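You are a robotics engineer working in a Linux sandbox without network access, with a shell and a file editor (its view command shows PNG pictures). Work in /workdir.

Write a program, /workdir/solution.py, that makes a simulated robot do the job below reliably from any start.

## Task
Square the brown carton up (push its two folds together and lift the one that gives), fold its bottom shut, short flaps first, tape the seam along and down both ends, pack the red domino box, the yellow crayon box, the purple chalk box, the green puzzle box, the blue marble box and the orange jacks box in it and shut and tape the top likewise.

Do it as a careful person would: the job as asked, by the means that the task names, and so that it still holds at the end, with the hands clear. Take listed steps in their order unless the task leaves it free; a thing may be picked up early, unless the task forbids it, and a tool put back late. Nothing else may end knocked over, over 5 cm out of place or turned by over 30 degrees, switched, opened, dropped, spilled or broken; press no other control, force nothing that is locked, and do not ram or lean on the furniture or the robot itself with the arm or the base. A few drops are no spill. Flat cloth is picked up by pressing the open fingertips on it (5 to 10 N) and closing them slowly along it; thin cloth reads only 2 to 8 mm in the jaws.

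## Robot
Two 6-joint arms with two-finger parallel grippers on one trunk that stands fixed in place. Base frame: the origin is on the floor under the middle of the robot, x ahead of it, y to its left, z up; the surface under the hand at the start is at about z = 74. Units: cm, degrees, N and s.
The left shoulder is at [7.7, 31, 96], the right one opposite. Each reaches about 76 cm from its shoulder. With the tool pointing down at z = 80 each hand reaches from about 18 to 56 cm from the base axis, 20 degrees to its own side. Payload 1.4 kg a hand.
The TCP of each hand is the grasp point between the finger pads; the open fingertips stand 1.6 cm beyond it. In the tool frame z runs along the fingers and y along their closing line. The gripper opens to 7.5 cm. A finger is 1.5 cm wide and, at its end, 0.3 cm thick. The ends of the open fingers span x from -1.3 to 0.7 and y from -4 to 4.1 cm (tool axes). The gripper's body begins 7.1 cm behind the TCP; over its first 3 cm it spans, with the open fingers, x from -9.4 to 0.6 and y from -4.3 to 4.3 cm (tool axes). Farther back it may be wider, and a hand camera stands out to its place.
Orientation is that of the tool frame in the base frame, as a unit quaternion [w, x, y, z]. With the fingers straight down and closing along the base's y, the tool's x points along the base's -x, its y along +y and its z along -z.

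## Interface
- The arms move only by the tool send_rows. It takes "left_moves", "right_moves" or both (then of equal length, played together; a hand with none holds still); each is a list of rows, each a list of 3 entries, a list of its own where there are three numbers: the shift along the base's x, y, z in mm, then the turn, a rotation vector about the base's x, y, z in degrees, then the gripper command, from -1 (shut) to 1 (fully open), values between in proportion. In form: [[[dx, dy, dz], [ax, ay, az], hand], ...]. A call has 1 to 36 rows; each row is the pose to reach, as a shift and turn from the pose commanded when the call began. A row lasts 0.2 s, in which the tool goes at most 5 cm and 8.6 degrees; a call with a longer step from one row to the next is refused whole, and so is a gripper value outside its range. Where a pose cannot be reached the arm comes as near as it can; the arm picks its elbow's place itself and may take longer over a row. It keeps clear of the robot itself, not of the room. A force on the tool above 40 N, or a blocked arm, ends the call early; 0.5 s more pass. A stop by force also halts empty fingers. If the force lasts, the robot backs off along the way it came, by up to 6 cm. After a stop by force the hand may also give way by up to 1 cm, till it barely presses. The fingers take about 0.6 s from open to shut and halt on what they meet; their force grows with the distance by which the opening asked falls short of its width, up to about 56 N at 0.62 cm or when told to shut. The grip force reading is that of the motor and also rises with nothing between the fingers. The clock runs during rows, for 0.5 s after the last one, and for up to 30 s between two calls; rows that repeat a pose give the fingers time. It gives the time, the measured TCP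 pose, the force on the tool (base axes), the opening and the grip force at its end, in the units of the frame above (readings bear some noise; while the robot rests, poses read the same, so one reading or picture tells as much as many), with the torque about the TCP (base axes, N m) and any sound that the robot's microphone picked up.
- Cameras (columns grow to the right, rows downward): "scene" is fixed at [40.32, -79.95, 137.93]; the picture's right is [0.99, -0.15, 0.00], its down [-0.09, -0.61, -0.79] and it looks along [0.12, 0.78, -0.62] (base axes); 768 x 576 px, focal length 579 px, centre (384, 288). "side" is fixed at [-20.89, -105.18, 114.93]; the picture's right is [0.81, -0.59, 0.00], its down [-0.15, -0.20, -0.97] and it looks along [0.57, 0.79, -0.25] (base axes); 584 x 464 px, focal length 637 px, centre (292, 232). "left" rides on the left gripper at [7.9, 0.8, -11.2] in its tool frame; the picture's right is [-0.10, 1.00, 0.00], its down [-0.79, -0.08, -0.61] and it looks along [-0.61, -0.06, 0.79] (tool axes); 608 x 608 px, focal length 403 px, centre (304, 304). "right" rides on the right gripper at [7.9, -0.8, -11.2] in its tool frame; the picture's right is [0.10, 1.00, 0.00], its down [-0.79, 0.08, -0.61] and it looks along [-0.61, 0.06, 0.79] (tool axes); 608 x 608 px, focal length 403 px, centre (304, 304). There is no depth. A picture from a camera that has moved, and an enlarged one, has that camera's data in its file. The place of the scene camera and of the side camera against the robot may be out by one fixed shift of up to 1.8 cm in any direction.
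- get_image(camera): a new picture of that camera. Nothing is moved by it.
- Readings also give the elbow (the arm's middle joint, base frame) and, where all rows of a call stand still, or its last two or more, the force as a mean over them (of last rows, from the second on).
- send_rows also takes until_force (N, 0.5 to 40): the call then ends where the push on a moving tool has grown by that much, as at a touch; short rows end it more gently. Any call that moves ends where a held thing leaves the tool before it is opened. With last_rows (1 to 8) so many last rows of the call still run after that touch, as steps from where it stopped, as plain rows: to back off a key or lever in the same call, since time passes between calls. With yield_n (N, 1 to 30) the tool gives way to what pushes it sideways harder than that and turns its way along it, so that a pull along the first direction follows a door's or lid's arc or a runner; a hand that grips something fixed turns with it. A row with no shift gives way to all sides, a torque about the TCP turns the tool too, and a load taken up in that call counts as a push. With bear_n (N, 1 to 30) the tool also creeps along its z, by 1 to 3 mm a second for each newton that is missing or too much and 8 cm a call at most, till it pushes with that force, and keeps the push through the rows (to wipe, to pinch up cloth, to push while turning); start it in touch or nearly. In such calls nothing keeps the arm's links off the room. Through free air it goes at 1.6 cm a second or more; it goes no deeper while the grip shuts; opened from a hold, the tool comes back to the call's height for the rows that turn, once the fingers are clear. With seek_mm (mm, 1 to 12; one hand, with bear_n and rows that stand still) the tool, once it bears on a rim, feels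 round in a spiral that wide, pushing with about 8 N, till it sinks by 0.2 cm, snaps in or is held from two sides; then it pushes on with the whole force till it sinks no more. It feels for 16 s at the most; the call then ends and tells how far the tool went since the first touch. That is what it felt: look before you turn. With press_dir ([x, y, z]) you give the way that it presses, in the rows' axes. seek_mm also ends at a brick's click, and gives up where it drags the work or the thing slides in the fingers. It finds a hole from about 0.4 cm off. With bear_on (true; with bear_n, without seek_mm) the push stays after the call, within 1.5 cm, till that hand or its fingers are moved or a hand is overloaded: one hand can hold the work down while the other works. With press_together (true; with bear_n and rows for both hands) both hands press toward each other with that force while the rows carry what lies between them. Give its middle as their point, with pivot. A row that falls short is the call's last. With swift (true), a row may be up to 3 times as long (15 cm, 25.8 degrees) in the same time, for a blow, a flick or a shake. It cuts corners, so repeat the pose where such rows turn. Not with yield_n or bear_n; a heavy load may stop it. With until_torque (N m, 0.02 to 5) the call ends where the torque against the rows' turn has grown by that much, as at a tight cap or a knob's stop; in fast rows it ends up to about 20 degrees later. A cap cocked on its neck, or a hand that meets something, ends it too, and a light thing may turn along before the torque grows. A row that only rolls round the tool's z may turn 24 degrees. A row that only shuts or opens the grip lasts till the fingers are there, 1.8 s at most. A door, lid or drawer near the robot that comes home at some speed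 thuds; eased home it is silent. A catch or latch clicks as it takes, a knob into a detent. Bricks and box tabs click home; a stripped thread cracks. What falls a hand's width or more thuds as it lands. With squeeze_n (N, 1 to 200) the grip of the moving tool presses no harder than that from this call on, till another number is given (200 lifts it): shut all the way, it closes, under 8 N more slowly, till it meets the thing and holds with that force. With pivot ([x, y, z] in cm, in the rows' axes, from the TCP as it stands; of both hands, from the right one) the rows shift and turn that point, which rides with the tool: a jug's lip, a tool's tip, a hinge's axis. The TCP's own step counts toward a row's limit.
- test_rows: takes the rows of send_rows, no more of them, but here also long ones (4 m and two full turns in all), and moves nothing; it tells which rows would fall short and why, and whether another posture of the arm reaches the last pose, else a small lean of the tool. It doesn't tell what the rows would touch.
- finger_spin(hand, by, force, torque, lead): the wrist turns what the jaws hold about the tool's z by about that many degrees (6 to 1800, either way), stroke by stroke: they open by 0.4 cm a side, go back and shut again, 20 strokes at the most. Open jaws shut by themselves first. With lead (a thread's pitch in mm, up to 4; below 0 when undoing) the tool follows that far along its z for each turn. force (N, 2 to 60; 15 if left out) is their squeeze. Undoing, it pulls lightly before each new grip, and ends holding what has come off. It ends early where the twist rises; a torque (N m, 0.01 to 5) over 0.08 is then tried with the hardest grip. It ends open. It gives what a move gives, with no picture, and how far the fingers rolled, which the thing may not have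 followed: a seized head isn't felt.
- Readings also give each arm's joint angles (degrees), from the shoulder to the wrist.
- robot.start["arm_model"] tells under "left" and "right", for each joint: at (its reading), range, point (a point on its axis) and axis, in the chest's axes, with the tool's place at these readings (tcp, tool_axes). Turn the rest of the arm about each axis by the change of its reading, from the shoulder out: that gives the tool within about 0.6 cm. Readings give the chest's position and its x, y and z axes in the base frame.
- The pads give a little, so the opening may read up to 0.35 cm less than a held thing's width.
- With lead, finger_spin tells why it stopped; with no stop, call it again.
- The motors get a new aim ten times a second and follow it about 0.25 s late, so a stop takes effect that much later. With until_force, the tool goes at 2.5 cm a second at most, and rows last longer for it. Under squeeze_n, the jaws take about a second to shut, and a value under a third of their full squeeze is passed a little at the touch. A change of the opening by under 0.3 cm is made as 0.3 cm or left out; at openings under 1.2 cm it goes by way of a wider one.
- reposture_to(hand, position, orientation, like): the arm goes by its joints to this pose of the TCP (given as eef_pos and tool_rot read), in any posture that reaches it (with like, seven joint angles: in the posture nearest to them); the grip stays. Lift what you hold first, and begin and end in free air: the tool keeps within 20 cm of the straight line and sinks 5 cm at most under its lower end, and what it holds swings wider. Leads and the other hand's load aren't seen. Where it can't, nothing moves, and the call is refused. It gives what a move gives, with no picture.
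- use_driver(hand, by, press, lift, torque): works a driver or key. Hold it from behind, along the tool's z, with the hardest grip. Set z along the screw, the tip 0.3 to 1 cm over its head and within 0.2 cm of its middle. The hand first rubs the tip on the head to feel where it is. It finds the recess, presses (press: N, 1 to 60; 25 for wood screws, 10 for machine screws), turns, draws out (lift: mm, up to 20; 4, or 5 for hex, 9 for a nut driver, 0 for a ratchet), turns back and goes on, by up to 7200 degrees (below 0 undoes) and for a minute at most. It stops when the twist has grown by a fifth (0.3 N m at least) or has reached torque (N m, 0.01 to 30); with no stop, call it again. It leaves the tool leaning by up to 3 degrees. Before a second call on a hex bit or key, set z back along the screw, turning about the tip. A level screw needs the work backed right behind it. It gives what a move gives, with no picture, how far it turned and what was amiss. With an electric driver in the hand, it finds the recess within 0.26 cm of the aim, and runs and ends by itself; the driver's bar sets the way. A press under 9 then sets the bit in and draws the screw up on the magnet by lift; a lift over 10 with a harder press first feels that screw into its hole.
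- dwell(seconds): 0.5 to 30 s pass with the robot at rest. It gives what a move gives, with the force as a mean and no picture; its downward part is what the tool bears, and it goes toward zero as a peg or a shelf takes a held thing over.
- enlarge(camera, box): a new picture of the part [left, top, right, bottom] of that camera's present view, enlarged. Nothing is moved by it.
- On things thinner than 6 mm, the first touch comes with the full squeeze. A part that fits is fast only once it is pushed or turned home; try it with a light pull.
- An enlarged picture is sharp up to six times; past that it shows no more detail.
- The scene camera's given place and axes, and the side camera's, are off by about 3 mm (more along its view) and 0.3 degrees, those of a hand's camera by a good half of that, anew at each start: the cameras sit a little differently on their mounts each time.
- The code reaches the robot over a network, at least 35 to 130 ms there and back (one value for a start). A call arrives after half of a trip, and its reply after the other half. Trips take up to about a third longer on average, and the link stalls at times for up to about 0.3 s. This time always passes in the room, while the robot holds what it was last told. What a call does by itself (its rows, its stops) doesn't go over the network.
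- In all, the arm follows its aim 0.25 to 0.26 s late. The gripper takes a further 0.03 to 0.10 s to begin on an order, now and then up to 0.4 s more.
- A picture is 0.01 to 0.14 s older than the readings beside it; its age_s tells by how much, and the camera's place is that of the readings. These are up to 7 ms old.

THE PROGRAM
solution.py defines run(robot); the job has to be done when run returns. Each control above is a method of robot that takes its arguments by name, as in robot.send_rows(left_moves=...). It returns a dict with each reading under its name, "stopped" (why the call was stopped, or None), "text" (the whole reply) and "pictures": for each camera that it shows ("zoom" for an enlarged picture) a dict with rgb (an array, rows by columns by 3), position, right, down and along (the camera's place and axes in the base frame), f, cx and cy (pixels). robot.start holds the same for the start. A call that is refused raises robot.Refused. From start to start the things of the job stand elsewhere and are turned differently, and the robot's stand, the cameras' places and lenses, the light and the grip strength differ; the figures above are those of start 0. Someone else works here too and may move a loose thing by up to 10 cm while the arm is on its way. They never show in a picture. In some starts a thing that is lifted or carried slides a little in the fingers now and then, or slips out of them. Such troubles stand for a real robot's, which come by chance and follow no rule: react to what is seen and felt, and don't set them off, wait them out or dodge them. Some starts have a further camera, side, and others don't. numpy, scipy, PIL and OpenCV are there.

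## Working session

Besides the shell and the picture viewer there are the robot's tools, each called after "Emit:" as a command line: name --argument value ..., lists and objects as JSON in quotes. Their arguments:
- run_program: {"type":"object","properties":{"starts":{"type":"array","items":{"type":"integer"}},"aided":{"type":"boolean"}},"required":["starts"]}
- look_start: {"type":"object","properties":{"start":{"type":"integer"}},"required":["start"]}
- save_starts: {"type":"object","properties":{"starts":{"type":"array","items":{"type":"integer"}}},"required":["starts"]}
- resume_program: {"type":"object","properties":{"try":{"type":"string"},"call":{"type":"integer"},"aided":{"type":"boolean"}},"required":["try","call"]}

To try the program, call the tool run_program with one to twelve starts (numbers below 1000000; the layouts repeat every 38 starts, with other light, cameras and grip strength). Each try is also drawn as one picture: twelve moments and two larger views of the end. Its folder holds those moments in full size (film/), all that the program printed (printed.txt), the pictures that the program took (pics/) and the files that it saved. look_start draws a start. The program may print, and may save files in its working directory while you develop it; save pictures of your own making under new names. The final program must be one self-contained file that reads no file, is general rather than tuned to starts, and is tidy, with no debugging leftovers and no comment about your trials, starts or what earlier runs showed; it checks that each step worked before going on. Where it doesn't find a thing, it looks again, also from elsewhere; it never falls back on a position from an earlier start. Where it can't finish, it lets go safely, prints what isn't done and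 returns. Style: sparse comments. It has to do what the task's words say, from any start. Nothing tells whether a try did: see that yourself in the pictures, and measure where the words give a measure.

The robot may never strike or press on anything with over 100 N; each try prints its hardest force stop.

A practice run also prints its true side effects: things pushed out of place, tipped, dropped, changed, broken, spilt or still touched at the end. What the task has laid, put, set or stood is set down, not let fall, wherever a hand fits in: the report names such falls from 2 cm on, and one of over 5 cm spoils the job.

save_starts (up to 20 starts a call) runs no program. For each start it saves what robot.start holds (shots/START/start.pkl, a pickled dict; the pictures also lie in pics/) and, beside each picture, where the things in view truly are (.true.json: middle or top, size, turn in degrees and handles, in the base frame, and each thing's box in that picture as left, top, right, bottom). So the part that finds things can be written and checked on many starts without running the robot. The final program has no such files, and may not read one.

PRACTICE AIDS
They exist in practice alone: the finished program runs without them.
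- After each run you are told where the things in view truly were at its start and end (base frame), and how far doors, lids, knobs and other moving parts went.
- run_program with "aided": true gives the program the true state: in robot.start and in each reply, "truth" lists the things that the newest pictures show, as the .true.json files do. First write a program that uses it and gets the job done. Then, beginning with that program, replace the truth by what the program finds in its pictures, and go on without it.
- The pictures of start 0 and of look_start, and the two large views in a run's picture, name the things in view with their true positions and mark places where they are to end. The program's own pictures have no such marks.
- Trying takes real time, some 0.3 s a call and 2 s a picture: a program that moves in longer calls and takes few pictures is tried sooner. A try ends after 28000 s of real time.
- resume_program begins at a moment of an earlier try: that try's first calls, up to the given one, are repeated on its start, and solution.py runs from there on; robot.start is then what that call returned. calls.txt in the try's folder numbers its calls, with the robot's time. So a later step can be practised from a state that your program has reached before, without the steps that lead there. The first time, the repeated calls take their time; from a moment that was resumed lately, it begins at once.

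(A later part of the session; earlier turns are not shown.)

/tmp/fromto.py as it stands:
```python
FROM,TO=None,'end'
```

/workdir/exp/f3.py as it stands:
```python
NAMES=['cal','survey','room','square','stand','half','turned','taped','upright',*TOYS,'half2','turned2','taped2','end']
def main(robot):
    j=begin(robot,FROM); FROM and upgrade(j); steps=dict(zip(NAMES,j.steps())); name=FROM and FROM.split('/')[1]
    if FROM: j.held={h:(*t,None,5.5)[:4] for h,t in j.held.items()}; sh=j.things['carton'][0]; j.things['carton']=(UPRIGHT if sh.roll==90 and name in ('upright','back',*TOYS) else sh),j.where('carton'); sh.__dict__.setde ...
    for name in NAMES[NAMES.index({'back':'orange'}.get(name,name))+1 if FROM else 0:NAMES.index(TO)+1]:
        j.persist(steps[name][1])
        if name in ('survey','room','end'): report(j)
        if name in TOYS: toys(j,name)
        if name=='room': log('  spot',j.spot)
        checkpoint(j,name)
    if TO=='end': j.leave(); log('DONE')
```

```bash
cd /workdir; wc -l src2/*.py; cat go.sh; cat s.sh; cat src2/g_hand.py
```

```text
   213 src2/a_kin.py
   298 src2/b_see.py
    79 src2/c_things.py
   428 src2/d_bot.py
    78 src2/e_cal.py
   174 src2/f_look.py
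   393 src2/g_hand.py
   231 src2/h_gun.py
   784 src2/i_job.py
  2678 total
#!/bin/bash
# usage: go.sh FROM|- TO [file]
cd /workdir; f=$([ "$1" = - ] && echo None || echo "'$1'"); echo "FROM,TO=$f,'$2'" > /tmp/fromto.py; ./mk.sh ${3:-exp/f3.py} /tmp/fromto.py
[ "$1" != - ] && grep "CHECKPOINT ${1#*/} " runs/${1%/*}/log.txt
#!/bin/bash
# summary of runs: s.sh 083 084 ...
cd /workdir; for n in "${@:-$(ls runs | tail -1 | cut -c1-3)}"; do for d in runs/${n}_*; do echo "== $d: $(grep CHECKPOINT $d/log.txt | tail -1)"; awk '/CHECKPOINT/{c=$2; next} /!! (FAIL|REACH)|ABORT|DONE|TOY|  tape /{print "  [" c "]" substr($0,1,175)}' $d/log.txt | grep -v "${EX:-zzzz}"; done; done


# ---------------------------------------------------------------- handling

POSTURES = np.array([aim(leaning(rot(Z, way) @ X, lean), rot(Z, spin) @ X) for lean in (0, 15, 30, 45, 60)
                     for way in range(0, 360 if lean else 1, 30) for spin in range(5, 365, 30)])
TOY_SQUEEZE, TOY_WEIGHT, GUN_WEIGHT = 18, 1.2, 4.5


def both(function, *args, **options):
    return {h: function(h, *args, **options) for h in HANDS}


def each(value):
    return {h: value for h in HANDS}


def backed(T, by=1.0):
    """The pose from which a grip is approached."""
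    return shifted(T, by * (4.5 * Z - 3.5 * T[:3, 2]))


def toy_grip(size, flip, lean, along, depth):
    """The tool's pose in a toy's frame; the fingers lean away from the camera's side, and reach depth below its top."""
    R = rot(Z, flip) @ aim(leaning(X, lean), -X)
    corner = vec(0.7 if lean > 0 else -1.3, 0, 1.6)
    p = reaching((along, 0, 0), R, vec(-0.3, 0, 1.2))[:3, 3] * (1, 1, 0)
    return pose(p + Z * (max(size[2] - depth, 0.4) - (R @ corner)[2]), R)


class Handler(Lookout):
    """Takes things, puts them down and slides the carton."""

    def clearance(self, pts, but=()):
        """How far the points keep from the things."""
        near = [(s, T) for name, (s, T) in self.things.items()
                if name not in but and np.linalg.norm(pts - T[:3, 3], axis=1).min() < (12 if name in TOYS else 40)]
        return min([s.clearance(apply(inv(T), pts)).min() for s, T in near], default=9.0)

    def in_the_way(self, shape, T):
        """Whether a thing at this pose lies where the carton needs room."""
        return any(zone.outside(apply(T, shape.rows[:, 0])).min() < 0 for zone in self.zones)

    def ease(self, hand, T, opening, but=()):
        """How well the hand can come to this grip: at least 0 if it can, and 1 with room to spare."""
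        arm, stations = self.bot.arm[hand], [T, backed(T, 0.4), backed(T)]
        reach = arm.margin(T, stations[2]) - 2
        if reach < 0:
            return reach - 9
        pts = np.vstack([apply(U, outline(opening)) for U in stations[:2]])
        body = pts[np.tile(outline(opening)[:, 2] < -3, 2)]
        ease = min(1.0, reach / 8, self.clearance(pts, but) - 0.25, body[:, 2].min() - TABLE - 1.5)
        return ease if pts[:, 0].min() > TRUNK_FRONT + 5 else min(ease, arm.from_trunk(arm.ik(T)[0]) - 0.7)

    def take(self, hand, name, plan, squeeze, width, weight):
        """Grips a thing and lifts it a little. plan() gives the grip in its frame, the opening, and the grip's skew."""
        bot, arm = self.bot, self.bot.arm[hand]
        for _ in range(4):
            grip, opening, skew = plan()
            shape, T = self.things[name]
            bot.jaws(**{hand: opening}, rows=2)
            bot.make_way(hand, T @ skew @ grip)
            bot.travel(hand, backed(T @ skew @ grip))
            bot.settle(hand, tries=1)
            views = [bot.view(hand)]
            seen = locate(views, shape, T, 1.5, 10)
            # far out, the hand's height is not known well
            seen = max(seen, Sighting(views, shape, seen.T, move=floated, doubt=(3, 3, 30, 0.4)),
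                       key=lambda s: s.share + 0.08 * (s is seen))
            if not seen.sure:
                self.find(name)
                continue
            self.things[name] = shape, placed(*seen.T[:2, 3], yaw_of(seen.T))
            if gap(self.where(name), T)[0] > 1.2 or gap(seen.T, T)[1] > 8:
                continue
            goal = seen.T @ skew @ grip
            bot.move(**{hand: backed(goal, 0.5)})
            bot.settle(hand, within=0.15)
            bot.move(**{hand: goal}, step=1.0)
            bot.settle(hand, within=0.3, tries=2 * int(bot.miss(hand)[2] < 1.5))
            if np.linalg.norm(bot.miss(hand)) < 0.9:
                bot.jaws(**{hand: 0}, squeeze=squeeze, rows=7)
                if abs(bot.width(hand) - width + 0.1) < 0.5:
                    slid_by = inv(skew) @ inv(seen.T) @ bot.read(hand)
                    arm.carry(shape, shifted(grip, (slid_by[:3, 3] - grip[:3, 3]) * (1, 0, 1)), weight)
                    self.held[hand] = name, *self.things.pop(name), opening
                    bot.move(**{hand: shifted(goal, 3.5 * Z)}, step=1.2)
                    return
                bot.jaws(**{hand: opening})
            bot.move(**{hand: backed(goal)})
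            self.find(name)
        raise Missed(f"the {name} cannot be gripped")

    def release(self, hand, T, opening):
        """Lowers what the hand holds till it rests at T, and opens."""
        bot, arm = self.bot, self.bot.arm[hand]
        goal = T @ arm.grip
        bot.move(**{hand: shifted(goal, 1.5 * Z)}, step=1.5)
        bot.settle(hand, tries=2 * int(bot.miss(hand)[2] < 1.0))
        bot.move(**{hand: goal}, step=0.5)
        arm.weight = 0.0
        bot.press(**{hand: -1.0 * Z}, rows=3)
        bot.press(**{hand: 0 * Z}, rows=1)
        bot.jaws(**{hand: opening}, rows=4)
        name, shape, _, _ = self.held.pop(hand)
        self.things[name] = shape, T
        arm.carry()
        arm.trim = np.zeros(6)

    def as_planned(self, name, grip, opening, skew=np.eye(4)):
        """A plan for taking a thing that holds as long as the thing stays as it is now."""
        shape, T = self.things[name]

        def plan():
            if self.things[name][0] is not shape or (np.array(gap(self.where(name), T)) > (2.5, 10)).any():
                raise Moved(f"the {name} has moved")
            return grip, opening, skew

        return plan

    def put(self, hand, T, opening, away=None):
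        bot, arm = self.bot, self.bot.arm[hand]
        goal = T @ arm.grip
        bot.make_way(hand, goal)
        bot.travel(hand, shifted(goal, 4.5 * Z), step=2.5)
        self.release(hand, T, opening)
        bot.move(**{hand: backed(goal) if away is None else shifted(goal, away)}, step=1.5)

    def find(self, name):
        if name == "gun":
            self.search(name, [GUN, *FALLEN_GUNS], HANDS[::-1])
            return
        before = self.where(name)
        self.search(name, toy_sides(name), HANDS if before[1, 3] > 0 else HANDS[::-1])
        shape, T = self.things[name]
        self.things[name] = shape, slid(T, (0, 0, 180 * (T[:3, 0] @ before[:3, 0] < 0)))

    def find_fallen(self, name):
        self.find(name)

    def let_go(self):
        """Eases off, sets down what the hands hold, and looks for what has slipped out of them."""
        bot, fallen = self.bot, []
        for hand, arm in bot.arm.items():
            if hand in self.held:
                bot.jaws(**{hand: 0})
                if bot.width(hand) < 1.0:
                    name, shape, _, _ = self.held.pop(hand)
                    T = bot.read(hand) @ inv(arm.grip)
                    self.things[name] = shape, placed(T[0, 3], T[1, 3], yaw_of(T))
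                    fallen.append(name)
            if hand not in self.held:
                arm.carry()
                bot.jaws(**{hand: max(bot.width(hand), 3.0 * (bot.width(hand) > 0.1))})
            arm.goal, arm.trim = bot.read(hand), np.zeros(6)
            with suppress(Failure):
                bot.press(**{hand: 0 * Z})
        for hand in HANDS:
            bot.back_off(hand)
        for name in fallen:
            self.find_fallen(name)
        for hand, (_, _, T, opening) in list(self.held.items()):
            self.put(hand, T, opening)

    def toy_grips(self, hand, name):
        """Ways to grip the toy, the best first: their merit, the grip, the opening and the skew."""
        (shape, T), found = self.things[name], []
        size, arm = shape.size, self.bot.arm[hand]
        for twist, tilt in ((0, 0), (12, 0), (-12, 0), (0, 9), (0, -9), (12, 9), (-12, 9), (12, -9), (-12, -9)):
            skew = pose(Z * 3 * sind(abs(tilt)), rot(Z, twist) @ rot(X, tilt))
            for flip, lean, along, depth in product((0, 180), (-15, 0, 15, 30, 42, 52), (0, -1, 1), (2.6, 1.6)):
                grip = toy_grip(size, flip, lean, along * (size[0] / 2 - 2.2), depth)
                if arm.margin(T @ skew @ grip) < 2:
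                    continue
                for spare in (2.2, 1.3)[:1 + (twist == 0)]:
                    opening = min(7.5, size[1] + spare + abs(twist) / 20)
                    ease = self.ease(hand, T @ skew @ grip, opening, [name])
                    cost = abs(twist) / 30 + abs(tilt) / 20 + abs(lean) / 150 + abs(along) / 5 - 0.15 * (depth + spare)
                    if ease > -0.4:
                        found.append((min(ease, 0.7) * (1 if ease > 0 else 5) - cost, grip, opening, skew))
            if len(found) > 30 and max(f[0] for f in found) > 1:
                break
        return sorted(found, key=lambda f: -f[0])

    def poking(self, hand, points, but):
        """The hand's poses, all turned alike, with a shut fingertip on each of the points; or None."""
        arm = self.bot.arm[hand]
        away = unit((np.mean(points, 0) - arm.base) * (1, 1, 0))
        for least, lean, spin in product((5, 0.5), (20, 32, 42, 50, 56, 62), (0, 80, -80)):
            R = aim(leaning(away, lean), rot(Z, spin) @ -away)
            poses = [reaching(p, R, vec(0.7 * cosd(spin), 0, 1.6)) for p in points]
            body = np.vstack([apply(T, outline(0.0)[outline(0.0)[:, 2] < -3]) for T in poses])
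            if arm.margin(*poses, shifted(poses[0], 2.5 * Z)) > least:
                trunk = min(arm.from_trunk(arm.ik(T)[0]) for T in poses)
                if body[:, 2].min() > TABLE + 2 and self.clearance(body, but) > 0.8 and trunk > 1:
                    return poses
        return None

    def drag(self, paths, force):
        """Presses the fingertips down on something, and draws it along by their friction."""
        bot = self.bot
        bot.move(**{h: shifted(path[0], 1.3 * Z) for h, path in paths.items()})
        bot.settle(*paths, tries=1)
        bot.move(**{h: path[0] for h, path in paths.items()}, push={h: -force * Z for h in paths}, rows=4)
        bot.move(**{h: path[1:] + path[-1:] for h, path in paths.items()}, step=0.9)
        lags = {h: -bot.miss(h) * (1, 1, 0) for h in paths}
        bot.move(**{h: shifted(path[-1], lags[h]) for h, path in paths.items()}, rows=3)
        bot.move(**{h: path[-1] for h, path in paths.items()}, rows=2)
        bot.move(**{h: shifted(path[-1], 4.5 * Z) for h, path in paths.items()}, push={h: 0 * Z for h in paths}, rows=5)

    def draw_near(self, name):
        """Drags a thing closer that lies beyond a grip, or a toy over onto its face if it stands on a narrow side."""
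        bot, (shape, T) = self.bot, self.things[name]
        hand = min(HANDS, key=lambda h: np.linalg.norm(bot.arm[h].base - T[:3, 3]))
        home = unit((bot.arm[hand].base - T[:3, 3]) * (1, 1, 0))
        ways = [far * rot(Z, a) @ home for far in (9, 6) for a in (0, 25, -25, 50, -50)]
        if name in TOYS and shape.size != TOYS[name]:
            ways = [side * (shape.size[2] + 1) * T[:3, 1] for side in (1, -1)]
        way = max(ways, key=lambda d: min(2.0, *(self.clearance(self.corners(name) + t * d, [name]) for t in (0.5, 1))))
        top = T[:3, 3] + shape.corners[:, 2].max() * Z + (0.5 if name in TOYS else -2.2) * home
        path = self.poking(hand, [top, top + way], [name])
        expect(path, f"the {name} is out of reach")
        bot.shut(hand)
        bot.make_way(hand, *path)
        bot.travel(hand, shifted(path[0], 4 * Z + 3 * home))
        self.drag({hand: path}, 4 if name in TOYS else 9)
        self.things[name] = shape, shifted(T, way)
        self.find(name)

    def free_places(self, name, xs, ys, yaws, zones=(), shape=None):
        """Poses on the table for a thing, each with its distance from the others and from the zones."""
        rim, places = (shape or self.things[name][0]).rows[::2, 0], []
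        for x, y, yaw in product(xs, ys, yaws):
            T = placed(x, y, yaw)
            pts = apply(T, rim)
            if self.table.inset(pts) > 1.0 and all(zone.outside(pts).min() > 0.7 for zone in zones):
                places.append((self.clearance(pts, [name]), T))
        return places

    def move_toy(self, name, places):
        """Brings a toy to the first of these places that a hand can serve."""
        for _ in range(4):
            options = sorted(((g[0] + 0.2 * (h == "left"), h, *g[1:]) for h in HANDS for g in self.toy_grips(h, name)),
                             key=lambda o: -o[0])[:40]
            choice = next(((o, T) for least in (0.7, 0) for first in (options[:8], options[8:]) for T in places()
                           for o in first if self.ease(o[1], T @ o[2], o[3], [name]) >= least), None)
            if choice is None:
                self.draw_near(name)
                continue
            (_, hand, grip, opening, skew), target = choice
            plan = self.as_planned(name, grip, opening, skew)
            try:
                self.take(hand, name, plan, TOY_SQUEEZE, self.things[name][0].size[1], TOY_WEIGHT)
                return self.put(hand, target, opening)
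            except Missed:
                self.draw_near(name)
        raise Failure(f"the {name} box cannot be moved")

    def approach(self, **poses):
        """Brings the hands near the carton, and makes sure that it is still where it was."""
        self.bot.make_way(*next(iter(poses.items())))
        for hand, T in poses.items():
            self.bot.travel(hand, T)
        shape, T = self.things["carton"]
        views = [self.bot.view("scene", T[:3, 3] + shape.middle * Z, 28)] + [self.bot.view(h) for h in poses]
        near, far = locate(views, shape, T, 1, 4), locate(views, shape, T, 10, 12)
        if far.fair and far.merit > near.merit - 0.05:
            if gap(T, far.T)[0] > 1.6 or gap(T, far.T)[1] > 5:
                self.things["carton"] = shape, far.T
                raise Moved("the carton has moved")

    def lay_out(self, place):
        """Drags the flat carton to a place, with its length across the robot."""
        for _ in range(8):
            T = self.where("carton")
            turn = wrap(-90 - yaw_of(T))
            if np.linalg.norm(T[:2, 3] - place) < 2 and abs(turn) < 5:
                return
            frames = [blend(T, placed(*place, yaw_of(T) + np.clip(turn, -65, 65)), t) for t in np.linspace(0, 1, 7)]
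            for bearing, ahead in ((125, 0), (100, 0), (145, 0), (100, 5), (90, 8)):
                way, off = frames[3][:3, :3].T @ rot(Z, bearing) @ X, ahead * T[0, :3] + 0.9 * Z
                paths = {h: self.poking(h, [apply(F, r * way + off) for F in frames], ["carton"])
                         for h, r in (("left", 10), ("right", -8.5))}
                if all(paths.values()):
                    break
            expect(all(paths.values()), "the hands cannot reach the carton")
            self.bot.shut(*HANDS)
            self.approach(**{h: shifted(path[0], 4.5 * Z) for h, path in paths.items()})
            self.drag(paths, 3.5)
            self.things["carton"] = FLAT, frames[-1]
            self.see_carton(reach=3, turn=12, free=HANDS)
        raise Failure("the carton does not slide")

    def fingering(self, hand, frames, normal, half, height):
        """The hand's poses, one for each frame of the carton, with a fingertip on the middle of this face."""
        arm, top = self.bot.arm[hand], self.things["carton"][0].corners[:, 2].max()
        pts = outline(0.0) - FINGERTIP
        far = np.linalg.norm(pts, axis=1)
        middle = blend(frames[0], frames[-1], 0.5)
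        choices = []
        for follow in (1.0, 0.5, 0.0)[:1 + 2 * (gap(frames[0], frames[-1])[1] > 10)]:
            poses, scores, slick = [], [], 0
            for T in frames:
                R = rot(Z, (1 - follow) * wrap(yaw_of(middle) - yaw_of(T))) @ POSTURES
                p = pts @ R.transpose(0, 2, 1)
                z = p[..., 2] + height
                out = -np.where((far < 2.5) & (z < top), p @ normal, 9).min(1)
                room = np.minimum(np.maximum(p @ normal + out[:, None], z - top), z)
                scores.append((room / np.minimum(far, 9).clip(1))[:, far > 2.5].min(1))
                poses.append((R, np.outer(half + out, normal) + height * Z))
                # the finger's edge on the camera's side has next to no friction
                slick += (-R[:, :, 0] @ normal - 0.4).clip(0) / len(frames)
            for i, score in enumerate(np.min(scores, 0)):
                if score > 0.08:
                    path = [T @ reaching(p[i], R[i]) for T, (R, p) in zip(frames, poses)]
                    choices.append((50 * min(score, 0.4) - 70 * slick[i], path))
        best = (-np.inf, None)
        for score, path in sorted(choices, key=lambda c: -c[0]):
            if score + 15 < best[0]:
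                break
            above = shifted(path[0], 5 * Z + 2.5 * frames[0][:3, :3] @ normal)
            after = shifted(path[-1], 2.5 * frames[-1][:3, :3] @ normal)
            merit = score + min(15, arm.margin(path[0], path[-1])) - 3 * abs(path[0][2, 2] + 0.8)
            if merit > best[0] and arm.margin(above, *path) > 2:
                qs = [arm.ik(T)[0] for T in (above, *path, after)]
                room = min(self.clearance(apply(T, outline(0.0)), ["carton"]) for T in path)
                if np.abs(np.diff(qs, axis=0)).max() < 60 and min(map(arm.from_trunk, qs)) > 1:
                    best = max(best, (merit + 10 * min(0, room - 1), path), key=lambda b: b[0])
        return best[1]

    def clamp(self, normal, goal):
        """One stroke: presses the fingertips on two opposite faces and takes the carton to the goal."""
        bot, (shape, T) = self.bot, self.things["carton"]
        half = (vec(LONG, WIDE, 0) + BOARD) @ np.abs(normal)
        count = 1 + int(np.ceil(max(gap(T, goal)[1] / 23, gap(T, goal)[0] / 12, 1)))
        frames = [blend(T, goal, t) for t in np.linspace(0, 1, count)]
        normals = {"left": normal, "right": -normal}
        paths = {h: self.fingering(h, frames, n, half, shape.middle - 0.7) for h, n in normals.items()}
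        if not all(paths.values()):
            return False

        def outward(hand, i):
            return frames[i][:3, :3] @ normals[hand]

        def hands(i, out, up=0.0):
            return {h: shifted(paths[h][i], out * outward(h, i) + up * Z) for h in HANDS}

        def squeeze(i):
            push = {h: -force * outward(h, i) for h in HANDS}
            share = min(bot.arm[h].strength(paths[h][i], 1.3 * push[h]) for h in HANDS)
            return {h: share * push[h] for h in HANDS}

        force = 5 if shape.limp else (3.5 + 0.3 * half) * (1.3 if shape.roll == 90 else 1)
        bot.shut(*HANDS)
        self.approach(**hands(0, 2.5, 5))
        bot.move(**hands(0, 1.5), step=1.5)
        bot.settle(*HANDS)
        bot.move(**hands(0, 0), push=squeeze(0), rows=6)
        out, i = np.mean([bot.miss(h) @ outward(h, 0) for h in HANDS]), 0
        stations = [(k, 1.0) for k in range(1, count - 1)] + [(count - 1, t) for t in (0.5, 0.8, 1.0)]
        for i, t in stations if abs(out) < 1.3 else []:
            lag = {h: -bot.miss(h) * (1, 1, 0) * (i == count - 1 and t > 0.5) for h in HANDS}
            goals = {h: blend(hands(i - 1, out, 0.8)[h], U, t) for h, U in hands(i, out, 0.8).items()}
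            self.things["carton"] = shape, blend(frames[i - 1], frames[i], t)
            bot.move(**{h: shifted(U, lag[h]) for h, U in goals.items()}, step=1.0, turn=4,
                     push={h: (1 - t) * squeeze(i - 1)[h] + t * squeeze(i)[h] for h in HANDS})
        bot.move(**hands(i, out + 0.5), push=each(0 * Z), rows=5)
        bot.move(**{h: [hands(i, 2.5)[h], hands(i, 2.5, 5)[h]] for h in HANDS}, step=1.5)
        self.see_carton(reach=3, turn=12, free=HANDS)
        return True

    def slide(self, place, half_turn=False, within=(1.5, 4.0)):
        """Slides the carton to a place, with its length across the robot."""
        shape, T = self.things["carton"]
        turn = (120 - yaw_of(T)) % 360 - 30 if half_turn else wrap(-90 - yaw_of(T), 180)
        for count in range(10):
            T = self.where("carton")
            slack = 1 + 0.4 * np.clip(count - 3 * half_turn, 0, 3)
            if np.linalg.norm(T[:2, 3] - place) < slack * within[0] and abs(turn) < slack * within[1]:
                self.things["carton"] = shape, T if T[1, 0] < 0 else slid(T, (0, 0, 180))
                return
            strokes = []
            for normal, most in product((X, -X, Y, -Y)[:4 if shape.roll % 180 else 2], (46, 32, 18)):
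                bearing = wrap(yaw_of(T) + atand(normal[1], normal[0]) - 90)
                step = np.clip(bearing + turn, -most, most) - bearing
                if abs(bearing) < 62 and (abs(turn - step) < max(abs(turn) - 8, 0.1) or abs(turn) < within[1]):
                    strokes.append((abs(turn - step) + abs(bearing) / 10, normal, step))
            strokes.sort(key=lambda s: s[0])
            goals = [(n, placed(*(T[:2, 3] + t * (place - T[:2, 3])), yaw_of(T) + step))
                     for t in (1, 0.5) for _, n, step in strokes]
            expect(any(self.clamp(*g) for g in goals), "the hands cannot reach round the carton")
            turn -= wrap(yaw_of(self.where("carton")) - yaw_of(T))
        raise Failure("the carton does not slide")
```

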